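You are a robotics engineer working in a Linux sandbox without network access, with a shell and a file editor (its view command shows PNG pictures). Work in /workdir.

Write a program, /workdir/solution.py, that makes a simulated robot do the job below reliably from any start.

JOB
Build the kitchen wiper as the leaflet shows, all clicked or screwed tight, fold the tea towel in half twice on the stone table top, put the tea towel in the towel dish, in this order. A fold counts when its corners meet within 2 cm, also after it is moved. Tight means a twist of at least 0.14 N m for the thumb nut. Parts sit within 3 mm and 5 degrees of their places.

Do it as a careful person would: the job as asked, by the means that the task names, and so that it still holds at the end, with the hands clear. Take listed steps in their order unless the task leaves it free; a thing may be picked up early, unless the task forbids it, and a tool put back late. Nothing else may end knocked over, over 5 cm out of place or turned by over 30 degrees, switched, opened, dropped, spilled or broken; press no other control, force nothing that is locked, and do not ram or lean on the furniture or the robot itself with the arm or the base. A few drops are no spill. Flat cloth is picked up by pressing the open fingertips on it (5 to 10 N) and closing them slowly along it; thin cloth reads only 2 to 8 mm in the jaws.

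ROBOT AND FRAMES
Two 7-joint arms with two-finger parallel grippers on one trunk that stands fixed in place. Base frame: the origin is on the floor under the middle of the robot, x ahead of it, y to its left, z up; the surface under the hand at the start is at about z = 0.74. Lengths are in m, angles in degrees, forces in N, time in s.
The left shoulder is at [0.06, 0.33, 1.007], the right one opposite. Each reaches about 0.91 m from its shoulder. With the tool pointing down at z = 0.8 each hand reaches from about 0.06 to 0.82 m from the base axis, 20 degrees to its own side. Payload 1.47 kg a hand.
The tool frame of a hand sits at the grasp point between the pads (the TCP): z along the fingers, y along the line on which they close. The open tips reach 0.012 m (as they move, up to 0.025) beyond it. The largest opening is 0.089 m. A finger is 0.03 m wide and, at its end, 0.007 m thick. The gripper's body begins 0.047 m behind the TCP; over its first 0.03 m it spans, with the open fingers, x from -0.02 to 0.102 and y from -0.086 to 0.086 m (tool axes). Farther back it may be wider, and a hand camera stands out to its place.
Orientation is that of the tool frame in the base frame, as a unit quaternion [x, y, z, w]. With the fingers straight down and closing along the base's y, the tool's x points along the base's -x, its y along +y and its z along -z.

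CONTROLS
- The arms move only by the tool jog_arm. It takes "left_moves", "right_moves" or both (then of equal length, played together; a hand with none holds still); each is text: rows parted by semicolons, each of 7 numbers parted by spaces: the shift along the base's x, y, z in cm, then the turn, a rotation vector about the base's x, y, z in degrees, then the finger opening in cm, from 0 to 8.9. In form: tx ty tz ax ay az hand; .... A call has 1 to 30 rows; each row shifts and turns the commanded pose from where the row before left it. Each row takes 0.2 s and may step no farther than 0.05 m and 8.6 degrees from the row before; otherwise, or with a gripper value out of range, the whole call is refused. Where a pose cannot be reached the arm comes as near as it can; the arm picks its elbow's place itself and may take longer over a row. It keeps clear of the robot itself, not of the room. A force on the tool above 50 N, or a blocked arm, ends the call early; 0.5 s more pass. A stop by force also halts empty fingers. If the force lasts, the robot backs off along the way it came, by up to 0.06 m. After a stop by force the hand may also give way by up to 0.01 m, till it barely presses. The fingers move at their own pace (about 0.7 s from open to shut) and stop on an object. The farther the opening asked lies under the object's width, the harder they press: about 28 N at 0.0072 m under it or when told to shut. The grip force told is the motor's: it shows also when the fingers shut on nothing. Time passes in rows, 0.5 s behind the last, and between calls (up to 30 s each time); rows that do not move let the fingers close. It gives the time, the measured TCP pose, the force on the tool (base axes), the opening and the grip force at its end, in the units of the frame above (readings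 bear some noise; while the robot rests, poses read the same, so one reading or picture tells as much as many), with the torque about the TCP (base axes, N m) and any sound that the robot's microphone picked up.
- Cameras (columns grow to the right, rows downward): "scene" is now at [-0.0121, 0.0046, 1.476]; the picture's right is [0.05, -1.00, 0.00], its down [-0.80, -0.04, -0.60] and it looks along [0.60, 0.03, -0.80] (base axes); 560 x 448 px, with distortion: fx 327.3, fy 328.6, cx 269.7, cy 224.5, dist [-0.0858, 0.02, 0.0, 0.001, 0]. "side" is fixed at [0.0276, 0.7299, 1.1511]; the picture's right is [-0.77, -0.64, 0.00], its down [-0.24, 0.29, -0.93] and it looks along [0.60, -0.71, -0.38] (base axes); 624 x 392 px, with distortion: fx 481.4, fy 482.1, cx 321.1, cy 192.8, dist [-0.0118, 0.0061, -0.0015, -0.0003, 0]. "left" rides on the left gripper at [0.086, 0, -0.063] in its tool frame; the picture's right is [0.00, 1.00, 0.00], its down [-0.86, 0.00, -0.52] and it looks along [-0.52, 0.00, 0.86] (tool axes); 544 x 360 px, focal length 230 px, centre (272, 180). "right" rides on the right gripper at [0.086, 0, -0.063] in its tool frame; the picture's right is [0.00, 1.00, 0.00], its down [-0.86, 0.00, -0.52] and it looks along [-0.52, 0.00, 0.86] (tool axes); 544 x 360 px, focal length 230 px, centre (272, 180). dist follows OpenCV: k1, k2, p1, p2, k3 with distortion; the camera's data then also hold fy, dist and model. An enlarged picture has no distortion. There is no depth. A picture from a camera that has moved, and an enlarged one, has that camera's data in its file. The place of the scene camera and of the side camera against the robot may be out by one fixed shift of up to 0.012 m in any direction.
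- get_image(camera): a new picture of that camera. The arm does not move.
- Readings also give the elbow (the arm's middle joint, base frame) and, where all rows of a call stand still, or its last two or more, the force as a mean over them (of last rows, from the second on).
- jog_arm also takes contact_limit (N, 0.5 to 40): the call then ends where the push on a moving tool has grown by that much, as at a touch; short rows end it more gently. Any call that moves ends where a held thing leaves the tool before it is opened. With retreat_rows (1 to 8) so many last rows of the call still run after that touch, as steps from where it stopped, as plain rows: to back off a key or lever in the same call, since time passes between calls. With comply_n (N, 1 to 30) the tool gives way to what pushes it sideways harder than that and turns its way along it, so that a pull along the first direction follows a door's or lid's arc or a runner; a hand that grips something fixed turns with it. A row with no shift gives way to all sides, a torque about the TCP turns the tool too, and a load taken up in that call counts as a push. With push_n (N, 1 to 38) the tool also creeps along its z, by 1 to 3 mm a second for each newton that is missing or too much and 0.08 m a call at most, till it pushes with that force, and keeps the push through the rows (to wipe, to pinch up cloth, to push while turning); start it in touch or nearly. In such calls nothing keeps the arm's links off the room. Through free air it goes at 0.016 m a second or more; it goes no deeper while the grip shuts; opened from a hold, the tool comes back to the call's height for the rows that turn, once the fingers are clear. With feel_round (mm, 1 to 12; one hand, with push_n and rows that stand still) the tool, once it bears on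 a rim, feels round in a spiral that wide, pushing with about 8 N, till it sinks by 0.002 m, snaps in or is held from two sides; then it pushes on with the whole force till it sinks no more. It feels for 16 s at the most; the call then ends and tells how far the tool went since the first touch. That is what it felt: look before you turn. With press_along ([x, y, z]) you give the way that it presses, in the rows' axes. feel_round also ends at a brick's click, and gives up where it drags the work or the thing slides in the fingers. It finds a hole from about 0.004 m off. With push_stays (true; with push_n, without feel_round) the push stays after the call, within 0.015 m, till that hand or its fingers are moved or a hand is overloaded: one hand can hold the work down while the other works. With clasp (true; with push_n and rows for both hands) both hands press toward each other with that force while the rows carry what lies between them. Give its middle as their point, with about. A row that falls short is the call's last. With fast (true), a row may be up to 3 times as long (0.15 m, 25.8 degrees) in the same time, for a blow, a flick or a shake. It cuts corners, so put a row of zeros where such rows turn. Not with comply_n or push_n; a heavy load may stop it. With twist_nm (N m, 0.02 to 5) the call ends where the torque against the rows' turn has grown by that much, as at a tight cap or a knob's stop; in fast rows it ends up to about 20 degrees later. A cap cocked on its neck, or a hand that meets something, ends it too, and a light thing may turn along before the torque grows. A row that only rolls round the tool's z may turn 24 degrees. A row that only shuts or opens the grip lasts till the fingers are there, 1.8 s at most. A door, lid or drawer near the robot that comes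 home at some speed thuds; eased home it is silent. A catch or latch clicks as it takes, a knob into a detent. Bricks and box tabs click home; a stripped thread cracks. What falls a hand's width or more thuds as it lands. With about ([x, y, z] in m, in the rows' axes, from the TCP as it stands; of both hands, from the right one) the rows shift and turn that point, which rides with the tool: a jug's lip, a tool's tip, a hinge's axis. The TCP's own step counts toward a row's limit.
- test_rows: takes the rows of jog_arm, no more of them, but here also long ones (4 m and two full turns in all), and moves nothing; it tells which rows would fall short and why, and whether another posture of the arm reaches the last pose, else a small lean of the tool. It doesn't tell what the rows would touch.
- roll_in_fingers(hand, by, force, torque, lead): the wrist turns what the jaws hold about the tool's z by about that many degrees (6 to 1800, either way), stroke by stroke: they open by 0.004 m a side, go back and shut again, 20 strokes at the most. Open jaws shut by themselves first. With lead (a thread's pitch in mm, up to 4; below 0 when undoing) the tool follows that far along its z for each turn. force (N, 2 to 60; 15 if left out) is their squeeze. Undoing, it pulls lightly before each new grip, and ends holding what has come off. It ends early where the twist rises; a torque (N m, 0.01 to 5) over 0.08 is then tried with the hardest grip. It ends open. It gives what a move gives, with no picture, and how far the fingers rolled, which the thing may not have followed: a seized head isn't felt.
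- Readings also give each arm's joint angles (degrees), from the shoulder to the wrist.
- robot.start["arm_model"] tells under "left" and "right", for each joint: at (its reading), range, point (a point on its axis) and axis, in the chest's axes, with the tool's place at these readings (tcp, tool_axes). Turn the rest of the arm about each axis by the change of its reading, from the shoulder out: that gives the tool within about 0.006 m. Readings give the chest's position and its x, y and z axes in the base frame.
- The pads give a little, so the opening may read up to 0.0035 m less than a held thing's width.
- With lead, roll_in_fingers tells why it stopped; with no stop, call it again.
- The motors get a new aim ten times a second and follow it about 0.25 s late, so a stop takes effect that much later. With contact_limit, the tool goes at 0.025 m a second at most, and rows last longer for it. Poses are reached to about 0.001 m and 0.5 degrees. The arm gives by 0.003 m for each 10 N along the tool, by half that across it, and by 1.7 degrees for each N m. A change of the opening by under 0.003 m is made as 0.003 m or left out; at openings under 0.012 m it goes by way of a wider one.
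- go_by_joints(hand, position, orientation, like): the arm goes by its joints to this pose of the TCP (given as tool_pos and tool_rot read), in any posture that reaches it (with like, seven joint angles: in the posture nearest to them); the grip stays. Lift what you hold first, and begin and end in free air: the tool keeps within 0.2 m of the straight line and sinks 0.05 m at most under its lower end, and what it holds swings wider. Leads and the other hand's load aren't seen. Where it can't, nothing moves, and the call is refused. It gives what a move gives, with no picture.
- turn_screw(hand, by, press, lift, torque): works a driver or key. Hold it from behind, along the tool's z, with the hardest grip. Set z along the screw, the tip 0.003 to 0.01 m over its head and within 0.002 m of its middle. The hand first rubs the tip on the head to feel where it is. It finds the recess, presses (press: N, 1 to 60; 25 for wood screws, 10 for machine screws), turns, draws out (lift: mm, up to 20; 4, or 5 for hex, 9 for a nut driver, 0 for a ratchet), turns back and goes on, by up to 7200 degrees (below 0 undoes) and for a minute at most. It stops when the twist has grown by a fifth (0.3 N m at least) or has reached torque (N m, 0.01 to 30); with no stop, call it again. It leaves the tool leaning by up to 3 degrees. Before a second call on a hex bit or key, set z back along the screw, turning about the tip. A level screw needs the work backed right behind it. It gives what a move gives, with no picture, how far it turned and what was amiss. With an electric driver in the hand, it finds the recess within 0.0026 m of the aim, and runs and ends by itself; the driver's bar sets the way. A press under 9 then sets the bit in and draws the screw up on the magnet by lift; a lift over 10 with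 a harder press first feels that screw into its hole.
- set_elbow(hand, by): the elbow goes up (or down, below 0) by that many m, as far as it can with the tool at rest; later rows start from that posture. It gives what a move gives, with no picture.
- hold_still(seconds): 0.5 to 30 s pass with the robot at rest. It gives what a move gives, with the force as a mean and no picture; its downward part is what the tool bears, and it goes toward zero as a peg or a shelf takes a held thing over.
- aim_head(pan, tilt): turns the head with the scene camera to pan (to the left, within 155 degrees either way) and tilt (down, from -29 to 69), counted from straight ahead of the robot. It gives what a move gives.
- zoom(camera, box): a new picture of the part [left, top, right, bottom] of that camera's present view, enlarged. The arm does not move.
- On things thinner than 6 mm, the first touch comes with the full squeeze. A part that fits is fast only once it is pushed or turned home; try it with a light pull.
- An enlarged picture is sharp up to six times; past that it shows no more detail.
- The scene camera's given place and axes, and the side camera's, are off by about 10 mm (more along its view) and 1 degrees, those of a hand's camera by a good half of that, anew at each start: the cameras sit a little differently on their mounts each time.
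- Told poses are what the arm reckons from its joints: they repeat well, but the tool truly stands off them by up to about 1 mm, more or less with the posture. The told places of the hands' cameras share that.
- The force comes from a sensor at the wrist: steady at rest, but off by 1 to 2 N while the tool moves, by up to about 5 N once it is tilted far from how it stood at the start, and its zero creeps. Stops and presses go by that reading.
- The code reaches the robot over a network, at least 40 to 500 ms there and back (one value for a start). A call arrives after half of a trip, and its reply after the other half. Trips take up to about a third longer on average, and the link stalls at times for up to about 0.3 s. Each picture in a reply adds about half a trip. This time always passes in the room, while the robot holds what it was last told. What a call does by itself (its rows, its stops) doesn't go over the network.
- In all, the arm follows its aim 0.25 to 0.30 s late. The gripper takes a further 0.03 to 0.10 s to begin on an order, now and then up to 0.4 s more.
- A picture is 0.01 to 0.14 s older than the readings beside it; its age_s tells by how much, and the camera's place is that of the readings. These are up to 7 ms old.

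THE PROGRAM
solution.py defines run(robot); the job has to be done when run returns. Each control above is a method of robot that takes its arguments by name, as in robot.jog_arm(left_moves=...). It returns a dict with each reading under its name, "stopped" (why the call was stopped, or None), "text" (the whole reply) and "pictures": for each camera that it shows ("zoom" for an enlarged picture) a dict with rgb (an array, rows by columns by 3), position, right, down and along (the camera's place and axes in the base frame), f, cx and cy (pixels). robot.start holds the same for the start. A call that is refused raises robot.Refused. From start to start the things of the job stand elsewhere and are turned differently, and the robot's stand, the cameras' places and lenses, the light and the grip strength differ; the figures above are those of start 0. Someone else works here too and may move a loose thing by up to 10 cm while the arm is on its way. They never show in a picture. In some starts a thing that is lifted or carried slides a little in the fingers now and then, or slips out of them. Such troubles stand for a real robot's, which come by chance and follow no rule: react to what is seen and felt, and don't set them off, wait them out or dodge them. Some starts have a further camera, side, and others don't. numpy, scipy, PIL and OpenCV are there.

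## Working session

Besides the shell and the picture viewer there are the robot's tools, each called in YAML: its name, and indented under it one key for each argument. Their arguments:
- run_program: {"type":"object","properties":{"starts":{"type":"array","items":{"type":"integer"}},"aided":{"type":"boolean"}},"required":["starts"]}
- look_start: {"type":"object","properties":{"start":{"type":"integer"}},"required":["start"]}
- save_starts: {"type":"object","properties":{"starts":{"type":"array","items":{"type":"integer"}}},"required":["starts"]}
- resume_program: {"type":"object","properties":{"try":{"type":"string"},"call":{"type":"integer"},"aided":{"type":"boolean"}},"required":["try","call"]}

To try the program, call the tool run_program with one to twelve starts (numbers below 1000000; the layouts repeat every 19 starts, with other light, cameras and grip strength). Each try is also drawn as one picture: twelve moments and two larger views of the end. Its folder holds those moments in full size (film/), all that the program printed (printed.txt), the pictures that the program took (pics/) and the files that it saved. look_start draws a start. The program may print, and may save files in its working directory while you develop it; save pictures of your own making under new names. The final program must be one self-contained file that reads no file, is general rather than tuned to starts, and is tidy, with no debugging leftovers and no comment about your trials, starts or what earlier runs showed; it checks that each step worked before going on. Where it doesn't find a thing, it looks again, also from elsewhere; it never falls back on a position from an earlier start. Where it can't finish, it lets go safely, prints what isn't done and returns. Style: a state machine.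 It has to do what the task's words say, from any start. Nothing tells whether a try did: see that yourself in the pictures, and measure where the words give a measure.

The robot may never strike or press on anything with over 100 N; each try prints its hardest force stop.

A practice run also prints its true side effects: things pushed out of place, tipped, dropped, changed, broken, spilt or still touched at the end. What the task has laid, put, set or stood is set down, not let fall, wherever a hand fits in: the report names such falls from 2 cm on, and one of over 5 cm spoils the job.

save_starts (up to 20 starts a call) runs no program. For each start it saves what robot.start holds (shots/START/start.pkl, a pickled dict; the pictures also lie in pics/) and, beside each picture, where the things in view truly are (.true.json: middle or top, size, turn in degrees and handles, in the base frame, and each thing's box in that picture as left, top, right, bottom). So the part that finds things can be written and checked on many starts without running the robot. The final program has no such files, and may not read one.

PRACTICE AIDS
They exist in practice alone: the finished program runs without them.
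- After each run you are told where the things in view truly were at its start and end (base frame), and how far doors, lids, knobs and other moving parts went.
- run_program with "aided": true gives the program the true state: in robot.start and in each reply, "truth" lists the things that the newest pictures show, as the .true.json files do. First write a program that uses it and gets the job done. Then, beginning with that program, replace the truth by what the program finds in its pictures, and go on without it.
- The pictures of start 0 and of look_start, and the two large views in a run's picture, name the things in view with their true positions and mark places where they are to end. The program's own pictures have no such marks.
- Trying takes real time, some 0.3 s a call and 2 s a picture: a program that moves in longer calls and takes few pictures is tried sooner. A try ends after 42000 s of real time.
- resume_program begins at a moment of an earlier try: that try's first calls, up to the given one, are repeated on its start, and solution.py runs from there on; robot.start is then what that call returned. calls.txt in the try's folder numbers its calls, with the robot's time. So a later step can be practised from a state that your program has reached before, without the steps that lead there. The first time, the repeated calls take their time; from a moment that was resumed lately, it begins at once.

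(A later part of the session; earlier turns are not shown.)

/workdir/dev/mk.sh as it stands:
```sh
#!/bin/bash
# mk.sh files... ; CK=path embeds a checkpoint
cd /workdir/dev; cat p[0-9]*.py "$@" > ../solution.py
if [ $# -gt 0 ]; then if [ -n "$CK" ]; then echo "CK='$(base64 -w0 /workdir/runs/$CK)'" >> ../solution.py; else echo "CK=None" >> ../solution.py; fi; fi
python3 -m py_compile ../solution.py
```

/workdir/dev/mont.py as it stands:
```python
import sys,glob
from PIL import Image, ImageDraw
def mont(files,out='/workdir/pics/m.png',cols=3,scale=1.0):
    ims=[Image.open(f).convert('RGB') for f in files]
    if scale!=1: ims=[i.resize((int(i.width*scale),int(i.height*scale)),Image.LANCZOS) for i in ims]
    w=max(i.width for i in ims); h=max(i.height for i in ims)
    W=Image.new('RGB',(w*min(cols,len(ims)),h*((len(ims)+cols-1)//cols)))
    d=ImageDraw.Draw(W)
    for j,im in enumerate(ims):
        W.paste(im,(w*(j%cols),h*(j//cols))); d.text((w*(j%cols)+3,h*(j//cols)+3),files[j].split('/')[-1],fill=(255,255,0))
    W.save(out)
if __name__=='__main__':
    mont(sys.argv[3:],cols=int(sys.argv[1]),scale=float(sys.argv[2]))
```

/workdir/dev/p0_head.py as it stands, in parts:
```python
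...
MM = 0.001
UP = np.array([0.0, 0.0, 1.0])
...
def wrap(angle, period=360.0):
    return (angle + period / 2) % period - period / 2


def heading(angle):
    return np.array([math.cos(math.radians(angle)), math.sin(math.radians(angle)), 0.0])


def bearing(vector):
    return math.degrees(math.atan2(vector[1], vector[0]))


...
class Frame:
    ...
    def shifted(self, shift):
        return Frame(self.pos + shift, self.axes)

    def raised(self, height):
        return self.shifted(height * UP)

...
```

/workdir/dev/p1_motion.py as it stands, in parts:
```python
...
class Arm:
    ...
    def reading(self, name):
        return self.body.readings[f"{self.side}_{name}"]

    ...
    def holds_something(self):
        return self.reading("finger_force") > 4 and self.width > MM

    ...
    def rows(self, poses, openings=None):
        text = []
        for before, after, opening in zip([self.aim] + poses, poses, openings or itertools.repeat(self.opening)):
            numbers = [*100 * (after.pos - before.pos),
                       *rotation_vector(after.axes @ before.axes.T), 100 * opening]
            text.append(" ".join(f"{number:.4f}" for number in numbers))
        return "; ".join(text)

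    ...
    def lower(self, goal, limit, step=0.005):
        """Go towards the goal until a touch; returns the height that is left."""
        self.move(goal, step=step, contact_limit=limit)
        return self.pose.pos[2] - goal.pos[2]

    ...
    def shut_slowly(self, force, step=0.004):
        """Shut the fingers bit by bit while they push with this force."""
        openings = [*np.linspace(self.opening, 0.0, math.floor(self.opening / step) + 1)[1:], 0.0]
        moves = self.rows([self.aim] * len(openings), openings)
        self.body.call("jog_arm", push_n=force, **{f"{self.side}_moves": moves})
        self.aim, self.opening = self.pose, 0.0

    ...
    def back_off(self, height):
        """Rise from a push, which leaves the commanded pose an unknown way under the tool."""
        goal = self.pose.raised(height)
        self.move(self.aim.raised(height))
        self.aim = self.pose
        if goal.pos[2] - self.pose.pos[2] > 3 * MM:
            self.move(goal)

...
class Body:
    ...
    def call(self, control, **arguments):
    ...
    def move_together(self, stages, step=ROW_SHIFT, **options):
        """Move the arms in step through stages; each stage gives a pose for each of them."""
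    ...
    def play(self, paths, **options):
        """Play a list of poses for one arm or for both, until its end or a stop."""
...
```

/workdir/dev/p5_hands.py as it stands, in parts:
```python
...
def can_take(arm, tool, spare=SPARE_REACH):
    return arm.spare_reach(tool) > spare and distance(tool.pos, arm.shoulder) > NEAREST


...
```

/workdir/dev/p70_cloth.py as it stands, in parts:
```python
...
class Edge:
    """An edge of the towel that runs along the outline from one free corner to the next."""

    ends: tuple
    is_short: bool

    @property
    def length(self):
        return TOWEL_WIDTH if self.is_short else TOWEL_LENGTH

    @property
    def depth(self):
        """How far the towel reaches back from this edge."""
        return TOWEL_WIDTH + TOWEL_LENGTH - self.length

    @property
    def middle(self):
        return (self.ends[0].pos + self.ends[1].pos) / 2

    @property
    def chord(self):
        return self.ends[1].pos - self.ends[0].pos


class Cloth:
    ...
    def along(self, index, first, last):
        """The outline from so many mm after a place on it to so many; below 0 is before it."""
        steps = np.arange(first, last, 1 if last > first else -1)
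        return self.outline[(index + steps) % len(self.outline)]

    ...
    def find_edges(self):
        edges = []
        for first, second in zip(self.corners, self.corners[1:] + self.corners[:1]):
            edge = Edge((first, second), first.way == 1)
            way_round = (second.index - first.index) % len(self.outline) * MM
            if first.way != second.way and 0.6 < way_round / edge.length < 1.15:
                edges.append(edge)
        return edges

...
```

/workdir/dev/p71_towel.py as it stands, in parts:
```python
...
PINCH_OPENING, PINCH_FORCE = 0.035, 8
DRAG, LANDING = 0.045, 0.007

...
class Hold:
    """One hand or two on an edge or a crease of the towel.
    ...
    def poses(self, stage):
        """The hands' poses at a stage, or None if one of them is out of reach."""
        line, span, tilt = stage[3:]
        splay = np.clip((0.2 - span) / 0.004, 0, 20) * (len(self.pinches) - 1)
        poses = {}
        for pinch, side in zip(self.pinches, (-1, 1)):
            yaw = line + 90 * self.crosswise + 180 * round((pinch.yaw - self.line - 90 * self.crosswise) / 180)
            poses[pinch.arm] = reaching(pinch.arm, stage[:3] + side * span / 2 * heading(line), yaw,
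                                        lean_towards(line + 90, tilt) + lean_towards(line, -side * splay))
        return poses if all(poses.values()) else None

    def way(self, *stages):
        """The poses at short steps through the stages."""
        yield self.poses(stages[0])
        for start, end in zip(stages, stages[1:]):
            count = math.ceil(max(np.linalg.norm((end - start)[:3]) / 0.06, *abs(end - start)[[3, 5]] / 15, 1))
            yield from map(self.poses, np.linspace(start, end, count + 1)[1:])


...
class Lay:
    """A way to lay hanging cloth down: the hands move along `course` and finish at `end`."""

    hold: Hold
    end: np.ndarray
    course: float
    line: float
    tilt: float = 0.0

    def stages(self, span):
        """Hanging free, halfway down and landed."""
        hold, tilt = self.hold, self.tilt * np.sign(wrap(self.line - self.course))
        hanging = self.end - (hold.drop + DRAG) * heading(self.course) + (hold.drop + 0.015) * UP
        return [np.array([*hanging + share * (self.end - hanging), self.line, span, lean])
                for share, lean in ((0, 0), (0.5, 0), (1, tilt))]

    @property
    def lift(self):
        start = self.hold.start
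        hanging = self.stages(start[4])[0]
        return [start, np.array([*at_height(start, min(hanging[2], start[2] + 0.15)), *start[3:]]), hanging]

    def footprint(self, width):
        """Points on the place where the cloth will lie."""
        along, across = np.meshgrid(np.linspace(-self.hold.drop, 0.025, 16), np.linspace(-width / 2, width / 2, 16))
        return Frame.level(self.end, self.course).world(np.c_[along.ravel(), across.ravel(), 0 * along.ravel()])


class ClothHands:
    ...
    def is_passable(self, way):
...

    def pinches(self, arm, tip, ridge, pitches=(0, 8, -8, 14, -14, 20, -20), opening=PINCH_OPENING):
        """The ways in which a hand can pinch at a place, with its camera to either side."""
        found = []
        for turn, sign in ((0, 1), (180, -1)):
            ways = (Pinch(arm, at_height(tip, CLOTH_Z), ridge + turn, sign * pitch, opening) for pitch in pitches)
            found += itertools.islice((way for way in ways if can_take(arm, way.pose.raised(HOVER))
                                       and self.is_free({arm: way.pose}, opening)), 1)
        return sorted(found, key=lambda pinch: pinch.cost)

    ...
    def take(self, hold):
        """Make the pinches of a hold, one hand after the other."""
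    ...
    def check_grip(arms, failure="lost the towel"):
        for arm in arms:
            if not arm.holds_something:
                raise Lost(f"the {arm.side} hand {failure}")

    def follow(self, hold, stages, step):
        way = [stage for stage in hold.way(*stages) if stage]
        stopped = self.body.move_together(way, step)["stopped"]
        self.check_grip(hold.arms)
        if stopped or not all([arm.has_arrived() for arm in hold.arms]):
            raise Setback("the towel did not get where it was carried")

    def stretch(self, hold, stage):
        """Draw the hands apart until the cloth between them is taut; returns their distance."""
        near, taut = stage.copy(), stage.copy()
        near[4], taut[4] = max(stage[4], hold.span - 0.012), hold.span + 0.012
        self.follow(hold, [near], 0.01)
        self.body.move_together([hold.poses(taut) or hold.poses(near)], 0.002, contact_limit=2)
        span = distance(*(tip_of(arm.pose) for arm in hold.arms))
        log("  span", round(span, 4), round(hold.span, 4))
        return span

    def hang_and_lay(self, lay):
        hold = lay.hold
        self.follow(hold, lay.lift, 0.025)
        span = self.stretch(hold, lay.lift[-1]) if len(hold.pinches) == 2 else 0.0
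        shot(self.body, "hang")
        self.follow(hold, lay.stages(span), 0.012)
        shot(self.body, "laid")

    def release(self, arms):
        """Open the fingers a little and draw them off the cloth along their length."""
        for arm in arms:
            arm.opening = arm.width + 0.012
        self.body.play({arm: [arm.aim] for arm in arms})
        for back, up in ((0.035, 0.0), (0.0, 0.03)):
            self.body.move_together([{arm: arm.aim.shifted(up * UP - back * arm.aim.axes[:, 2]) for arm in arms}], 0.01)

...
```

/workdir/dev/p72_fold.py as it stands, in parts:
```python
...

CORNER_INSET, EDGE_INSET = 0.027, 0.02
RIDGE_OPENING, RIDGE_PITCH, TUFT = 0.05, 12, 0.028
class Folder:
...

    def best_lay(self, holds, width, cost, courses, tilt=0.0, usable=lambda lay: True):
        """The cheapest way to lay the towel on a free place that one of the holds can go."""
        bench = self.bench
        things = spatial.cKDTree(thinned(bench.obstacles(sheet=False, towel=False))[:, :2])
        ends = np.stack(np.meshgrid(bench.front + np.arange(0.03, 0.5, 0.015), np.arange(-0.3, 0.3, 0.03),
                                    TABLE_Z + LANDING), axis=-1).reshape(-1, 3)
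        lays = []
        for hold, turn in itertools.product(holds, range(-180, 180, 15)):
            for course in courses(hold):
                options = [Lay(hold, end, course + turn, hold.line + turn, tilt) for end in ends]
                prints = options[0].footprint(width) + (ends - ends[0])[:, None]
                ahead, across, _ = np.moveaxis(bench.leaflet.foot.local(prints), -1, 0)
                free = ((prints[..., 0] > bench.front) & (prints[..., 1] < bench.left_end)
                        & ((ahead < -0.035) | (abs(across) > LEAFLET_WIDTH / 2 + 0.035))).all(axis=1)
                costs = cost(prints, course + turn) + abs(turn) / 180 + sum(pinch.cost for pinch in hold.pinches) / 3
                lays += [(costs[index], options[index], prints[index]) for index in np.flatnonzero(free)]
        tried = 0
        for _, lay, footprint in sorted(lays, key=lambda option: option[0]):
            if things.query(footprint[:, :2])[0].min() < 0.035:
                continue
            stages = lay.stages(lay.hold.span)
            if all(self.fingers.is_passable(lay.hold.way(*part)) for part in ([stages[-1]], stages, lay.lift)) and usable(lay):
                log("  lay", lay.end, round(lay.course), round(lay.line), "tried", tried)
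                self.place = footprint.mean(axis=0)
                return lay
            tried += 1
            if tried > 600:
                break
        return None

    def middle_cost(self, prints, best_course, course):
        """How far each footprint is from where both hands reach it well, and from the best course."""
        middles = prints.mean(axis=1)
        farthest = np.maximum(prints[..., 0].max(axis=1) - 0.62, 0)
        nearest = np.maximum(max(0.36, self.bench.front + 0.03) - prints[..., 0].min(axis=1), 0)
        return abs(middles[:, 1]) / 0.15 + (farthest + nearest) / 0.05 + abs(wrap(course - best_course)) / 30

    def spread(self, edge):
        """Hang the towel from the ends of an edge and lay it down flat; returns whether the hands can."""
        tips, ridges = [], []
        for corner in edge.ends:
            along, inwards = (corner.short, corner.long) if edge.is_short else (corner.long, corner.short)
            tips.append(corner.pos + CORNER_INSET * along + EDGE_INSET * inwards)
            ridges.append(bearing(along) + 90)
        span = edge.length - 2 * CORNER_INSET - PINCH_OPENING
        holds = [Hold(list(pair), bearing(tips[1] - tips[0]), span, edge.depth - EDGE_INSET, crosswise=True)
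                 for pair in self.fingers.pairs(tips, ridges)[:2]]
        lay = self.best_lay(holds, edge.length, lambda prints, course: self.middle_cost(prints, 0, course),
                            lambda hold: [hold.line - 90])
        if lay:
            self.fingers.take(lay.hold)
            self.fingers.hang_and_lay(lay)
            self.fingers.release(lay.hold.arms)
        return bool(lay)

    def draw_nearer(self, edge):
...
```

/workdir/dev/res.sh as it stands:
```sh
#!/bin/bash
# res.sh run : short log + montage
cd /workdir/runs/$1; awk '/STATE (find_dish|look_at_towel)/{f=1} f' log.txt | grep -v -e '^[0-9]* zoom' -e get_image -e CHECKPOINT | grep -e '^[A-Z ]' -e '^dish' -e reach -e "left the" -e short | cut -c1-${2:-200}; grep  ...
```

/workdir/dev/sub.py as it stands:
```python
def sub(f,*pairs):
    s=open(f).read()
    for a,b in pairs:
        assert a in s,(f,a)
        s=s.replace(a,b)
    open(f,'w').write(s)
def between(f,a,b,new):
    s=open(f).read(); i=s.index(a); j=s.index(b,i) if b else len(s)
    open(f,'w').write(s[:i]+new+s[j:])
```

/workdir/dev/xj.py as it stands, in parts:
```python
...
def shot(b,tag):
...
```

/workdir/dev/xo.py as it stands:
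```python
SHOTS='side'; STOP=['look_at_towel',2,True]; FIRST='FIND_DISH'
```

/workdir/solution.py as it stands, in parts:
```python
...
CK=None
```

```bash
cd /workdir/dev && ls p*.py && cat xo.py && CK=026_start6/ck0470.pkl ./mk.sh xdev.py xj.py xo.py && wc -l ../solution.py
```

```text
p0_head.py
p1_motion.py
p2_vision.py
p3_parts.py
p4_bench.py
p5_hands.py
p6_wiper.py
p70_cloth.py
p71_towel.py
p72_fold.py
p8_survey.py
p9_job.py
SHOTS='side'; STOP=['look_at_towel',2,True]; FIRST='FIND_DISH'
2820 ../solution.py
```

resume_program:
  try: "026_start6"
  call: 470
  aided: true

```text
start 6: the program ran to its end; ended at 807 s after 47 calls; force stops 0; side effects: green towel is still touched; picture: runs/048_start6/film.png
truly, at the start (base frame, m): wiper head middle [0.381, 0.098, 0.757], turned 94.0 degrees; rubber strip middle [0.311, 0.15, 0.746], turned -90.0 degrees; clamp bar middle [0.536, 0.048, 0.744], turned 89.0 degrees; wiper handle middle [0.462, 0.379, 0.754], turned -92.0 degrees; black button middle [0.578, 0.269, 0.745], turned -177.0 degrees; black button middle [0.315, 0.471, 0.745], turned 37.0 degrees; black button middle [0.312, 0.308, 0.745], turned 93.0 degrees; black button middle [0.659, 0.348, 0.745], turned -73.0 degrees; thumb nut middle [0.661, 0.491, 0.746], turned 47.0 degrees; thumb nut middle [0.298, 0.386, 0.746], turned -62.0 degrees; grip pad middle [0.251, 0.221, 0.745], turned -22.0 degrees; grip pad middle [0.521, 0.232, 0.745], turned 87.0 degrees; hanging eyelet middle [0.622, 0.299, 0.749], turned 33.0 degrees; tea towel middle [0.495, -0.135, 0.755], its own corners [[0.447, -0.034, 0.741], [0.415, -0.105, 0.741], [0.559, -0.286, 0.741], [0.616, -0.106, 0.741]], 41% lying open; stone table top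 top [0.59, 0.0, 0.74], turned -90.0 degrees; towel dish top [0.483, -0.445, 0.744], turned -84.0 degrees
truly, at the end (base frame, m): wiper head middle [0.377, 0.402, 0.757], turned 179.0 degrees; rubber strip middle [0.377, 0.398, 0.753], turned -1.0 degrees; clamp bar middle [0.377, 0.402, 0.755], turned 179.0 degrees; wiper handle middle [0.378, 0.495, 0.755], turned 0.0 degrees; black button middle [0.445, 0.4, 0.765], turned -128.0 degrees; black button middle [0.485, 0.399, 0.765], turned 45.0 degrees; black button middle [0.309, 0.403, 0.765], turned 159.0 degrees; black button middle [0.269, 0.404, 0.765], turned -45.0 degrees; thumb nut middle [0.401, 0.401, 0.77], turned 77.0 degrees; thumb nut middle [0.353, 0.402, 0.77], turned -17.0 degrees; grip pad middle [0.379, 0.539, 0.769], turned 68.0 degrees; grip pad middle [0.378, 0.503, 0.769], turned 156.0 degrees; hanging eyelet middle [0.379, 0.587, 0.756], turned 102.0 degrees; tea towel middle [0.203, -0.01, 0.967], its own corners [[0.198, 0.053, 0.763], [0.215, -0.112, 0.823], [0.226, -0.036, 1.08], [0.24, 0.111, 1.093]], 15% lying open; stone table top top [0.59, 0.0, 0.74], turned -90.0 degrees; towel dish top [0.483, -0.445, 0.744], turned -84.0 degrees
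the left hand lost the towel
DONE
```

```bash
cd /workdir/dev && ./res.sh 048_start6; grep -v zoom ../runs/048_start6/log.txt | tail -32 | cut -c1-190
```

```text
STATE find_dish 12 
dish [ 0.4848 -0.4454  0.74  ] -174.01794523824265 0.85
STATE look_at_towel 12 
RESULT seen [ 0.515 -0.155] open 0.40/0.41 merits [0.62, 0.93] edges 1 true [78, 189, 231, 184, 276, 201] top 49
STATE spread_towel 12 
  lay [ 0.604 -0.     0.747] -3 87 tried 0
  hover 0.019
  uneven 1.0 [-0.0768  0.0315  1.8444]
  uneven 0.72 [0.185  0.4722 1.6231]
  uneven 0.86 [0.6308 0.3568 1.6102]
  uneven -0.15 [0.7791 0.2511 1.0383]
  uneven -0.62 [ 0.8085 -0.8296  1.0844]
  uneven 0.16 [ 0.7491 -0.8889  1.0673]
SETBACK the left hand lost the towel
470 478 
the left hand lost the towel
DONE
494 t759.1 jog_ r 2 {'push_n': 8} [ 0.5566 -0.265   0.7671] y142.8 l0.7 F [-1.4  0.2  7.4] Tz -0.01 g 0.0351 0.9 
  uneven 0.72 [0.185  0.4722 1.6231]
495 t760.0 jog_ r 1 {'push_n': 8} [ 0.5566 -0.265   0.7671] y142.8 l0.7 F [-1.4  0.2  7.4] Tz -0.01 g 0.0351 0.7 
496 t761.1 jog_ r 2 {'push_n': 8} [ 0.557  -0.2651  0.7671] y142.8 l0.7 F [-0.7  0.1  7.4] Tz -0.01 g 0.0351 0.1 
  uneven 0.86 [0.6308 0.3568 1.6102]
497 t762.0 jog_ r 1 {'push_n': 8} [ 0.5574 -0.2647  0.7669] y143.2 l1.5 F [-1.2  0.5  7.9] Tz 0.02 g 0.0351 0.8 
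498 t763.0 jog_ r 2 {'push_n': 8} [ 0.5573 -0.2649  0.7669] y143.2 l1.5 F [-1.   0.9  8.8] Tz 0.01 g 0.0351 0.5 
  uneven -0.15 [0.7791 0.2511 1.0383]
499 t771.7 jog_ r 9 {'push_n': 8} [ 0.5573 -0.2659  0.7672] y142.8 l1.8 F [-0.3 -1.2  7.5] Tz 0.0 g 0.0027 8.3 
500 t772.6 jog_ r 1  [ 0.5555 -0.265   0.7687] y142.8 l1.9 F [0.  0.1 0.2] Tz -0.01 g 0.0027 8.3 
501 t773.5 jog_ r 1  [ 0.5577 -0.2663  0.7734] y142.8 l1.9 F [-0.2 -0.1  0. ] Tz -0.01 g 0.0027 8.6 
502 t775.3 jog_ r 5  [ 0.5521 -0.2783  0.7759] y143.1 l30.1 F [ 0.  -0.3  0.3] Tz 0.02 g 0.0027 8.1 
503 t780.2 jog_ l 17  [ 0.5985 -0.1339  0.8095] y-171.1 l0.1 F [ 0.1 -0.3 -0.4] Tz -0.01 g 0.0351 0.1 
504 t781.2 jog_ l 1  [ 0.599  -0.1331  0.7793] y-171.1 l0.3 F [ 0.1  0.  -0.7] Tz 0.0 g 0.0351 0.0 
505 t783.0 jog_ l 2  [ 0.5992 -0.1335  0.779 ] y-171.2 l0.1 F [ 0.2 -0.1 -0.5] Tz -0.01 g 0.0351 0.1 
506 t784.6 jog_ l 4 {'contact_limit': 3} [ 0.5989 -0.1336  0.767 ] y-171.2 l0.1 F [ 0.5 -0.1  0.5] Tz -0.01 g 0.0351 0.2 stopped in row 4 (left hand): TOUCH
507 t785.8 jog_ l 3 {'push_n': 8} [ 0.5999 -0.1346  0.7664] y-171.1 l0.3 F [-0.5  0.6  8.1] Tz 0.01 g 0.0351 0.7 
  uneven -0.62 [ 0.8085 -0.8296  1.0844]
508 t786.7 jog_ l 1 {'push_n': 8} [ 0.5999 -0.1348  0.7663] y-171.1 l0.2 F [0.2 1.1 8. ] Tz -0.01 g 0.0351 0.6 
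509 t787.8 jog_ l 2 {'push_n': 8} [ 0.5999 -0.1348  0.7663] y-171.1 l0.2 F [0.4 1.1 7.7] Tz -0.01 g 0.0351 1.3 
  uneven 0.16 [ 0.7491 -0.8889  1.0673]
510 t795.3 jog_ l 9 {'push_n': 8} [ 0.5999 -0.1352  0.7664] y-171.1 l0.2 F [ 0.5 -0.1  8. ] Tz -0.01 g 0.0027 6.4 
511 t796.1 jog_ l 1  [ 0.5987 -0.1342  0.7667] y-171.1 l0.5 F [ 0.3 -1.   2.4] Tz -0.02 g 0.0024 4.9 
512 t797.0 jog_ l 1  [ 0.5992 -0.1346  0.7702] y-171.1 l0.2 F [ 0.4 -0.3  0. ] Tz -0.02 g 0.0024 4.5 
513 t803.9 jog_ l 30  [0.3188 0.0414 1.0795] y173.2 l15.4 F [-0.7  0.2  0.2] Tz 0.0 g 0.0024 4.5 
513 t803.9 jog_ r 30  [ 0.3015 -0.11    1.0822] y173.2 l15.4 F [-0.1 -0.1  0. ] Tz -0.02 g 0.0027 8.3 
514 t805.7 jog_ l 6  [0.225  0.097  1.1243] y176.9 l15.5 F [-0.2  0.2 -0.7] Tz -0.01 g 0.0024 4.3 
514 t805.7 jog_ r 6  [ 0.2172 -0.0557  1.1263] y177.0 l15.3 F [ 0.2 -0.4 -0.1] Tz 0.0 g 0.0027 7.6 
515 t806.8 jog_ l 1  [0.2248 0.1022 1.1256] y177.3 l12.2 F [-0.1  0.  -0.3] Tz -0.02 g 0.0024 4.0 
515 t806.8 jog_ r 1  [ 0.2172 -0.0605  1.1263] y177.2 l12.1 F [-0.1  0.1 -0.1] Tz -0.02 g 0.0027 9.0 
SETBACK the left hand lost the towel
516 get_image scene None
```

View /workdir/pics/m.png

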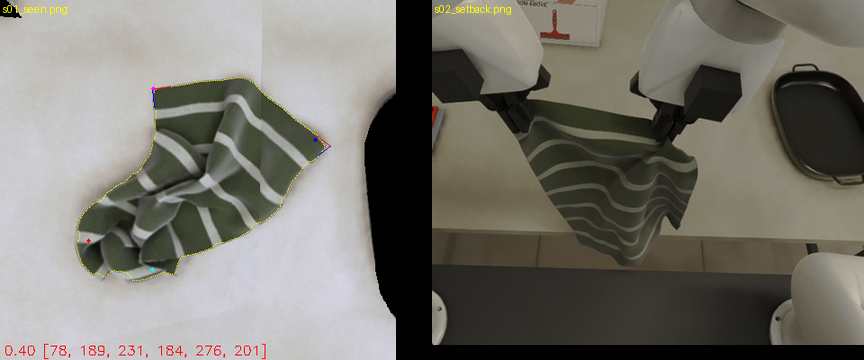

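```bash
cd /workdir/dev && python3 - <<'E'
from sub import *
sub('p1_motion.py',('return self.reading("finger_force") > 4 and self.width > MM','return self.reading("finger_force") > 2 and self.width > self.opening + MM'))
E
echo "SHOTS='side'; STOP=['look_at_towel',4,True]; FIRST=None" > xo.py; CK=048_start6/ck0478.pkl ./mk.sh xdev.py xj.py xo.py
```

```text
(no output)
```

resume_program:
  try: "048_start6"
  call: 478
  aided: true

```text
start 6: the program ran to its end; ended at 815 s after 46 calls; force stops 0; side effects: green towel is still touched; picture: runs/049_start6/film.png
truly, at the start (base frame, m): wiper head middle [0.381, 0.098, 0.757], turned 94.0 degrees; rubber strip middle [0.311, 0.15, 0.746], turned -90.0 degrees; clamp bar middle [0.536, 0.048, 0.744], turned 89.0 degrees; wiper handle middle [0.462, 0.379, 0.754], turned -92.0 degrees; black button middle [0.578, 0.269, 0.745], turned -177.0 degrees; black button middle [0.315, 0.471, 0.745], turned 37.0 degrees; black button middle [0.312, 0.308, 0.745], turned 93.0 degrees; black button middle [0.659, 0.348, 0.745], turned -73.0 degrees; thumb nut middle [0.661, 0.491, 0.746], turned 47.0 degrees; thumb nut middle [0.298, 0.386, 0.746], turned -62.0 degrees; grip pad middle [0.251, 0.221, 0.745], turned -22.0 degrees; grip pad middle [0.521, 0.232, 0.745], turned 87.0 degrees; hanging eyelet middle [0.622, 0.299, 0.749], turned 33.0 degrees; tea towel middle [0.495, -0.135, 0.755], its own corners [[0.447, -0.034, 0.741], [0.415, -0.105, 0.741], [0.559, -0.286, 0.741], [0.616, -0.106, 0.741]], 41% lying open; stone table top top [0.59, 0.0, 0.74], turned -90.0 degrees; towel dish top [0.483, -0.445, 0.744], turned -84.0 degrees
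truly, at the end (base frame, m): wiper head middle [0.377, 0.402, 0.757], turned 179.0 degrees; rubber strip middle [0.377, 0.398, 0.753], turned -1.0 degrees; clamp bar middle [0.377, 0.402, 0.755], turned 179.0 degrees; wiper handle middle [0.378, 0.495, 0.755], turned 0.0 degrees; black button middle [0.445, 0.4, 0.765], turned -128.0 degrees; black button middle [0.485, 0.399, 0.765], turned 45.0 degrees; black button middle [0.309, 0.403, 0.765], turned 159.0 degrees; black button middle [0.269, 0.404, 0.765], turned -45.0 degrees; thumb nut middle [0.401, 0.401, 0.77], turned 77.0 degrees; thumb nut middle [0.353, 0.402, 0.77], turned -17.0 degrees; grip pad middle [0.379, 0.539, 0.769], turned 68.0 degrees; grip pad middle [0.378, 0.503, 0.769], turned 156.0 degrees; hanging eyelet middle [0.379, 0.587, 0.756], turned 102.0 degrees; tea towel middle [0.42, 0.101, 0.746], its own corners [[0.264, 0.048, 0.745], [0.221, 0.151, 0.741], [0.517, 0.041, 0.741], [0.614, 0.099, 0.742]], 53% lying open; stone table top top [0.59, 0.0, 0.74], turned -90.0 degrees; towel dish top [0.483, -0.445, 0.744], turned -84.0 degrees
the right hand lost the towel
DONE
```

```bash
cd /workdir/dev && ./res.sh 049_start6 | grep -v uneven; grep -v zoom ../runs/049_start6/log.txt | tail -16 | cut -c1-190
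```

```text
STATE look_at_towel 12 
RESULT seen [ 0.515 -0.155] open 0.40/0.41 merits [0.62, 0.93] edges 1 true [78, 189, 231, 184, 276, 201] top 49
STATE spread_towel 12 
  lay [ 0.589 -0.     0.747] -3 87 tried 0
  hover 0.026
  span 0.1665 0.164
SETBACK the right hand lost the towel
478 
the right hand lost the towel
DONE
515 t797.6 jog_ l 30  [0.307  0.041  1.0798] y172.9 l15.2 F [-0.5  0.   0. ] Tz -0.01 g 0.0019 27.4 
515 t797.6 jog_ r 30  [ 0.2897 -0.1083  1.0822] y172.6 l15.4 F [-0.2 -0.1  0.2] Tz -0.03 g 0.0016 27.8 
516 t799.4 jog_ l 6  [0.2088 0.0973 1.1249] y176.6 l15.2 F [ 0.1  0.7 -0.8] Tz -0.04 g 0.0019 27.6 
516 t799.4 jog_ r 6  [ 0.2017 -0.0537  1.1268] y176.3 l15.3 F [-0.3  0.1  0. ] Tz -0.03 g 0.0016 28.0 
517 t800.3 jog_ l 1  [0.2106 0.1025 1.1249] y176.5 l12.0 F [-0.1 -0.1 -0.6] Tz -0.04 g 0.0019 27.6 
517 t800.3 jog_ r 1  [ 0.2024 -0.0599  1.1273] y176.2 l11.7 F [-0.1 -0.1  0. ] Tz -0.02 g 0.0016 27.5 
518 t802.2 jog_ l 5 {'contact_limit': 2} [0.2107 0.1078 1.1253] y176.7 l7.6 F [-0.3  0.1 -0.5] Tz -0.03 g 0.0019 28.4 stopped in row 5 (left hand): TOUCH
518 t802.2 jog_ r 5 {'contact_limit': 2} [ 0.202  -0.0649  1.1255] y176.6 l7.5 F [ 0.  -0.1  0.2] Tz 0.0 g 0.0 22.8 stopped in row 5 (left hand): TOUCH
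  span 0.1665 0.164
519 get_image scene None
521 t809.4 jog_ l 30  [0.4319 0.0957 0.9191] y177.0 l7.6 F [-0.1  0.2 -0.4] Tz -0.04 g 0.0019 27.9 
521 t809.4 jog_ r 30  [ 0.4224 -0.0766  0.9206] y177.0 l8.0 F [0.1 0.2 0.2] Tz 0.0 g 0.0 22.7 
522 t814.2 jog_ l 21  [0.591  0.0869 0.7708] y177.0 l7.6 F [-0.1 -0.5  0.8] Tz -0.03 g 0.0019 28.2 
522 t814.2 jog_ r 21  [ 0.5816 -0.0854  0.7711] y176.9 l7.9 F [0.  0.  0.1] Tz 0.0 g 0.0 23.0 
SETBACK the right hand lost the towel
523 get_image scene None
```

View /workdir/pics/m.png

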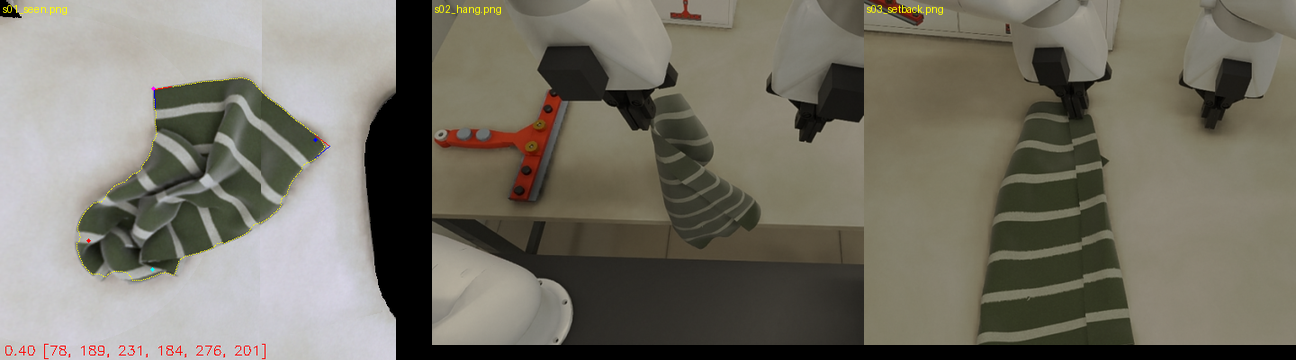

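```bash
cd /workdir/dev && grep -v zoom ../runs/049_start6/log.txt | sed -n '8,42p' | cut -c1-150; grep -h "push_n" ../runs/04[1-5]_start6/log.txt | grep " g 0.00" | cut -c1-150
```

```text
487 t751.9 jog_ r 9  [ 0.5563 -0.265   0.8098] y141.6 l0.1 F [0.2 0.1 0.4] Tz 0.0 g 0.0348 0.0 
  hover 0.026
489 t753.0 jog_ r 1  [ 0.5559 -0.2649  0.7802] y141.6 l0.2 F [0.2 0.  0.3] Tz 0.0 g 0.0348 0.1 
490 t754.1 jog_ r 2  [ 0.5554 -0.2651  0.7798] y141.6 l0.2 F [-0.1 -0.1  0.2] Tz 0.01 g 0.0348 0.0 
491 t755.7 jog_ r 5 {'contact_limit': 3} [ 0.5562 -0.2647  0.768 ] y141.6 l0.1 F [ 0.  -0.1  1.3] Tz 0.01 g 0.0348 0.1 stopped in row 5 (right hand): 
492 t757.0 jog_ r 3 {'push_n': 8} [ 0.5568 -0.2648  0.7672] y141.5 l0.4 F [-0.5 -0.2  7.1] Tz 0.0 g 0.0351 0.6 
  uneven 1.25 [0.7225 0.4429 1.9478]
493 t757.9 jog_ r 1 {'push_n': 8} [ 0.5571 -0.2647  0.767 ] y141.5 l0.5 F [-1.  -0.1  7.3] Tz -0.01 g 0.0351 0.8 
494 t758.9 jog_ r 2 {'push_n': 8} [ 0.5571 -0.2647  0.767 ] y141.5 l0.5 F [-1.2  0.   7.6] Tz -0.01 g 0.0351 1.0 
  uneven 1.25 [0.7923 0.4699 1.6328]
495 t759.8 jog_ r 1 {'push_n': 8} [ 0.5572 -0.2645  0.7669] y141.5 l1.2 F [-1.3  0.1  8.9] Tz -0.01 g 0.0351 0.7 
496 t760.9 jog_ r 2 {'push_n': 8} [ 0.5571 -0.2645  0.7669] y141.5 l1.0 F [-0.6  0.1  7.4] Tz -0.01 g 0.0351 1.0 
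  uneven 0.57 [0.7126 0.4419 1.2552]
497 t761.8 jog_ r 1 {'push_n': 8} [ 0.5571 -0.264   0.7671] y141.6 l1.5 F [-0.8  0.7  7.5] Tz 0.0 g 0.0351 0.5 
498 t762.9 jog_ r 2 {'push_n': 8} [ 0.5571 -0.2642  0.7671] y141.6 l1.5 F [-0.6  0.1  8.8] Tz 0.0 g 0.0351 1.1 
  uneven -0.1 [0.5581 0.5909 1.2597]
499 t766.9 jog_ r 9 {'push_n': 8} [ 0.5571 -0.2647  0.767 ] y141.8 l1.6 F [-0.2  0.   7.2] Tz 0.01 g 0.0019 28.0 
500 t767.8 jog_ r 1  [ 0.5555 -0.2651  0.7685] y141.8 l1.6 F [0.1 0.1 0.6] Tz 0.02 g 0.0019 27.7 
501 t768.7 jog_ r 1  [ 0.5568 -0.2635  0.7735] y141.8 l1.6 F [ 0.  -0.1  0.3] Tz 0.02 g 0.0016 28.2 
502 t770.3 jog_ r 4  [ 0.5525 -0.2771  0.7765] y141.3 l30.0 F [-0.2 -0.1  0.2] Tz 0.0 g 0.0016 27.6 
503 t774.5 jog_ l 17  [ 0.5978 -0.1344  0.8089] y-171.1 l0.3 F [ 0.   0.  -0.5] Tz -0.02 g 0.0351 0.0 
504 t776.1 jog_ l 1  [ 0.5997 -0.1358  0.7802] y-171.2 l0.3 F [ 0.2 -0.4 -0.5] Tz 0.0 g 0.0351 0.0 
505 t778.0 jog_ l 2  [ 0.5981 -0.1347  0.7783] y-171.2 l0.3 F [ 0.2  0.  -0.6] Tz 0.0 g 0.0351 0.0 
506 t779.8 jog_ l 5 {'contact_limit': 3} [ 0.5993 -0.135   0.7668] y-171.2 l0.3 F [-0.1 -0.7  0.8] Tz 0.0 g 0.0351 0.1 stopped in row 5 (left hand): T
507 t781.1 jog_ l 3 {'push_n': 8} [ 0.5995 -0.1352  0.7664] y-171.1 l0.1 F [-1.   0.1  6.9] Tz 0.01 g 0.0351 0.3 
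  uneven -0.63 [ 0.3552 -0.8823  1.1933]
508 t782.0 jog_ l 1 {'push_n': 8} [ 0.5995 -0.1354  0.7664] y-171.1 l0.2 F [-1.5  0.5  8.3] Tz 0.01 g 0.0351 0.8 
509 t783.0 jog_ l 2 {'push_n': 8} [ 0.5996 -0.1354  0.7663] y-171.1 l0.1 F [-1.6  0.7  8.2] Tz 0.01 g 0.0351 0.6 
  uneven -0.45 [ 0.4996 -1.0303  1.1108]
510 t783.9 jog_ l 1 {'push_n': 8} [ 0.6    -0.1358  0.7663] y-171.1 l0.3 F [-1.2  0.5  7.4] Tz -0.01 g 0.0351 0.3 
511 t785.0 jog_ l 2 {'push_n': 8} [ 0.5998 -0.1359  0.7663] y-171.1 l0.4 F [-0.1 -0.6  7.7] Tz -0.01 g 0.0351 0.3 
  uneven -0.13 [ 0.7365 -1.3821  0.9393]
512 t789.0 jog_ l 9 {'push_n': 8} [ 0.5999 -0.1363  0.7665] y-171.2 l0.5 F [-0.8 -0.6  7.6] Tz -0.02 g 0.0019 27.3 
513 t789.9 jog_ l 1  [ 0.599  -0.1347  0.7667] y-171.2 l0.4 F [ 0.4 -0.9  2.9] Tz -0.01 g 0.0019 27.7 
514 t790.8 jog_ l 1  [ 0.5991 -0.1353  0.7706] y-171.2 l0.9 F [ 0.2 -0.1 -0.5] Tz -0.01 g 0.0019 27.7 
541 t868.4 jog_ l 9 {'push_n': 7} [0.3714 0.0494 0.7665] y-4.8 l0.2 F [0.6 0.5 5.9] Tz 0.0 g 0.0027 8.0 
541 t868.4 jog_ r 9 {'push_n': 7} [0.6697 0.0265 0.7666] y175.1 l0.6 F [-0.6  0.5  6.9] Tz -0.01 g 0.0027 8.9 
543 t873.2 jog_ l 9 {'push_n': 7} [0.3709 0.0506 0.7666] y174.8 l0.6 F [-0.4  0.8  7.8] Tz -0.01 g 0.0027 8.0 
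543 t873.2 jog_ r 9 {'push_n': 7} [0.67   0.0265 0.7666] y175.2 l0.4 F [-1.6 -0.3  7.5] Tz -0.02 g 0.0024 27.8 
567 t917.2 jog_ r 13 {'push_n': 10} [ 0.3688 -0.0508  0.7692] y-177.3 l12.1 F [ 0.2 -0.7  9.4] Tz 0.03 g 0.0043 27.8 
```

```bash
cd /workdir/dev && python3 - <<'E'
from sub import *
sub('p1_motion.py',
("""        openings = [*np.linspace(self.opening, 0.0, math.floor(self.opening / step) + 1)[1:], 0.0]
""","""        openings = [*np.arange(self.opening - step, 0.012, -step), 0.0, 0.0]
"""))
sub('p70_cloth.py',
("""    ends: tuple
    is_short: bool
""","""    ends: tuple
    is_short: bool
    seen_length: float
"""),
("""            edge = Edge((first, second), first.way == 1)
            way_round = (second.index - first.index) % len(self.outline) * MM
            if first.way != second.way and 0.6 < way_round / edge.length < 1.15:
""","""            way = np.vstack([first.pos, self.along(first.index, 20, (second.index - first.index) % len(self.outline) - 10)[::20], second.pos])
            edge = Edge((first, second), first.way == 1, np.linalg.norm(np.diff(way, axis=0), axis=1).sum())
            if first.way != second.way and 0.6 < edge.seen_length / edge.length < 1.15:
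"""))
sub('p71_towel.py',
("DRAG, LANDING = 0.045, 0.007","DRAG, LANDING, UNROLL = 0.045, 0.007, 0.042"),
("""    tilt: float = 0.0

    def stages(self, span):
        \"\"\"Hanging free, halfway down and landed.\"\"\"
        hold, tilt = self.hold, self.tilt * np.sign(wrap(self.line - self.course))
        hanging = self.end - (hold.drop + DRAG) * heading(self.course) + (hold.drop + 0.015) * UP
        return [np.array([*hanging + share * (self.end - hanging), self.line, span, lean])
                for share, lean in ((0, 0), (0.5, 0), (1, tilt))]
""","""    tilt: float = 0.0
    unrolls: bool = False

    def stages(self, span):
        \"\"\"From hanging free to landed; a last step back lays the flap beyond the fingers out ahead.\"\"\"
        hold, ahead = self.hold, heading(self.course)
        hanging = self.end - (hold.drop + DRAG) * ahead + (hold.drop + 0.015) * UP
        steps = [(hanging, 0), ((hanging + self.end) / 2, 0)]
        steps += [(self.end + 0.01 * (ahead + UP), 0), (self.end - 0.003 * UP, 0)] if self.unrolls else [(self.end, self.tilt)]
        return [np.array([*middle, self.line, span, tilt * np.sign(wrap(self.line - self.course))]) for middle, tilt in steps]

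    def lands_upright(self):
        poses = self.hold.poses(self.stages(self.hold.span)[-1])
        return all(pose.tilt < 0.5 and can_take(arm, pose.shifted(UNROLL * heading(self.course)))
                   for arm, pose in poses.items())
"""),
("""np.linspace(-self.hold.drop, 0.025, 16), np.linspace(-width / 2, width / 2, 16))""",
"""np.linspace(-self.hold.drop, 0.03 + UNROLL * self.unrolls, 16),
                                    np.linspace(-width / 2, width / 2, 16))"""),
("splay = np.clip((0.2 - span) / 0.004, 0, 20)","splay = np.clip((0.16 - span) / 0.003, 0, 20)"),
("""        near, taut = stage.copy(), stage.copy()
        near[4], taut[4] = max(stage[4], hold.span - 0.012), hold.span + 0.012
        self.follow(hold, [near], 0.01)
        self.body.move_together([hold.poses(taut) or hold.poses(near)], 0.002, contact_limit=2)
""","""        near, taut = stage.copy(), stage.copy()
        near[4], taut[4] = max(stage[4], hold.span - 0.01), hold.span + 0.008
        self.follow(hold, [near], 0.01)
        self.body.move_together([hold.poses(taut) or hold.poses(near)], 0.001, contact_limit=1.5)
        self.check_grip(hold.arms)
"""),
("""    def release(self, arms):
""","""    def unroll(self, lay):
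        \"\"\"Undo the pinches: press on the cloth, and open the fingers while they draw it on.\"\"\"
        arms = lay.hold.arms
        for arm in arms:
            arm.lower(arm.aim.raised(-0.008), 2)
        self.body.play({arm: [arm.aim] * 2 for arm in arms}, push_n=5)
        shares = np.linspace(0, 1, 9)[1:]
        openings = list(np.interp(shares, (0.125, 1), (0.013, PINCH_OPENING + 0.006)))
        moves = {f"{arm.side}_moves": arm.rows([arm.aim.shifted(share * UNROLL * heading(lay.course)) for share in shares], openings)
                 for arm in arms}
        self.body.call("jog_arm", push_n=5, **moves)
        for arm in arms:
            arm.aim, arm.opening = arm.pose, openings[-1]
        shot(self.body, "unrolled")
        for arm in arms:
            arm.back_off(0.04)

    def release(self, arms):
"""),
("pitches=(0, 8, -8, 14, -14, 20, -20)","pitches=(0, 7, -7, 14, -14)"))
sub('p72_fold.py',
("CORNER_INSET, EDGE_INSET = 0.027, 0.02","CORNER_INSET, FLAP = 0.02, 0.03"),
("courses, tilt=0.0, usable=lambda lay: True):","courses, overhang=0.0, **style):"),
("Lay(hold, end, course + turn, hold.line + turn, tilt)","Lay(hold, end, course + turn, hold.line + turn, **style)"),
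("(prints[..., 0] > bench.front)","(prints[..., 0] > bench.front - overhang)"),
("""            if all(self.fingers.is_passable(lay.hold.way(*part)) for part in ([stages[-1]], stages, lay.lift)) and usable(lay):
""","""            if (self.fingers.is_passable(lay.hold.way(stages[-1])) and (lay.lands_upright() or not lay.unrolls)
                    and all(self.fingers.is_passable(lay.hold.way(*part)) for part in (stages, lay.lift))):
"""),
("""        farthest = np.maximum(prints[..., 0].max(axis=1) - 0.62, 0)
        nearest = np.maximum(max(0.36, self.bench.front + 0.03) - prints[..., 0].min(axis=1), 0)
        return abs(middles[:, 1]) / 0.15 + (farthest + nearest) / 0.05""","""        farthest = np.maximum(prints[..., 0].max(axis=1) - 0.68, 0)
        nearest = np.maximum(max(0.33, self.bench.front + 0.03) - prints[..., 0].min(axis=1), 0)
        return abs(middles[:, 1]) / 0.15 + farthest / 0.06 + nearest / 0.04"""),
("""            tips.append(corner.pos + CORNER_INSET * along + EDGE_INSET * inwards)
            ridges.append(bearing(along) + 90)
        span = edge.length - 2 * CORNER_INSET - PINCH_OPENING
        holds = [Hold(list(pair), bearing(tips[1] - tips[0]), span, edge.depth - EDGE_INSET, crosswise=True)
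""","""            tips.append(corner.pos + CORNER_INSET * along + FLAP * inwards)
            ridges.append(bearing(along))
        span = min(edge.seen_length, edge.length) - 2 * CORNER_INSET
        holds = [Hold(list(pair), bearing(tips[1] - tips[0]), span, edge.depth - FLAP - PINCH_OPENING / 2)
"""),
("""                            lambda hold: [hold.line - 90])
        if lay:
            self.fingers.take(lay.hold)
            self.fingers.hang_and_lay(lay)
            self.fingers.release(lay.hold.arms)
        return bool(lay)
""","""                            lambda hold: [hold.line - 90], overhang=0.05, unrolls=True)
        if lay:
            self.fingers.take(lay.hold)
            self.fingers.hang_and_lay(lay)
            self.fingers.unroll(lay)
        return bool(lay)
"""))
s=open('p72_fold.py').read().replace('EDGE_INSET','CORNER_INSET'); open('p72_fold.py','w').write(s)
E
echo "SHOTS='side'; STOP=['look_at_towel',2,True]; FIRST=None" > xo.py; CK=048_start6/ck0478.pkl ./mk.sh xdev.py xj.py xo.py
```

```text
(no output)
```

resume_program:
  try: "048_start6"
  call: 478
  aided: true

```text
start 6: the program ran to its end; ended at 837 s after 61 calls; force stops 0; side effects: none; picture: runs/050_start6/film.png
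truly, at the start (base frame, m): wiper head middle [0.381, 0.098, 0.757], turned 94.0 degrees; rubber strip middle [0.311, 0.15, 0.746], turned -90.0 degrees; clamp bar middle [0.536, 0.048, 0.744], turned 89.0 degrees; wiper handle middle [0.462, 0.379, 0.754], turned -92.0 degrees; black button middle [0.578, 0.269, 0.745], turned -177.0 degrees; black button middle [0.315, 0.471, 0.745], turned 37.0 degrees; black button middle [0.312, 0.308, 0.745], turned 93.0 degrees; black button middle [0.659, 0.348, 0.745], turned -73.0 degrees; thumb nut middle [0.661, 0.491, 0.746], turned 47.0 degrees; thumb nut middle [0.298, 0.386, 0.746], turned -62.0 degrees; grip pad middle [0.251, 0.221, 0.745], turned -22.0 degrees; grip pad middle [0.521, 0.232, 0.745], turned 87.0 degrees; hanging eyelet middle [0.622, 0.299, 0.749], turned 33.0 degrees; tea towel middle [0.495, -0.135, 0.755], its own corners [[0.447, -0.034, 0.741], [0.415, -0.105, 0.741], [0.559, -0.286, 0.741], [0.616, -0.106, 0.741]], 41% lying open; stone table top top [0.59, 0.0, 0.74], turned -90.0 degrees; towel dish top [0.483, -0.445, 0.744], turned -84.0 degrees
truly, at the end (base frame, m): wiper head middle [0.377, 0.402, 0.757], turned 179.0 degrees; rubber strip middle [0.377, 0.398, 0.753], turned -1.0 degrees; clamp bar middle [0.377, 0.402, 0.755], turned 179.0 degrees; wiper handle middle [0.378, 0.495, 0.755], turned 0.0 degrees; black button middle [0.445, 0.4, 0.765], turned -128.0 degrees; black button middle [0.485, 0.399, 0.765], turned 45.0 degrees; black button middle [0.309, 0.403, 0.765], turned 159.0 degrees; black button middle [0.269, 0.404, 0.765], turned -45.0 degrees; thumb nut middle [0.401, 0.401, 0.77], turned 77.0 degrees; thumb nut middle [0.353, 0.402, 0.77], turned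 -17.0 degrees; grip pad middle [0.379, 0.539, 0.769], turned 68.0 degrees; grip pad middle [0.378, 0.503, 0.769], turned 156.0 degrees; hanging eyelet middle [0.379, 0.587, 0.756], turned 102.0 degrees; tea towel middle [0.532, -0.117, 0.742], its own corners [[0.373, 0.036, 0.741], [0.346, -0.218, 0.741], [0.683, -0.26, 0.741], [0.722, -0.027, 0.741]], 95% lying open; stone table top top [0.59, 0.0, 0.74], turned -90.0 degrees; towel dish top [0.483, -0.445, 0.744], turned -84.0 degrees
DONE
```

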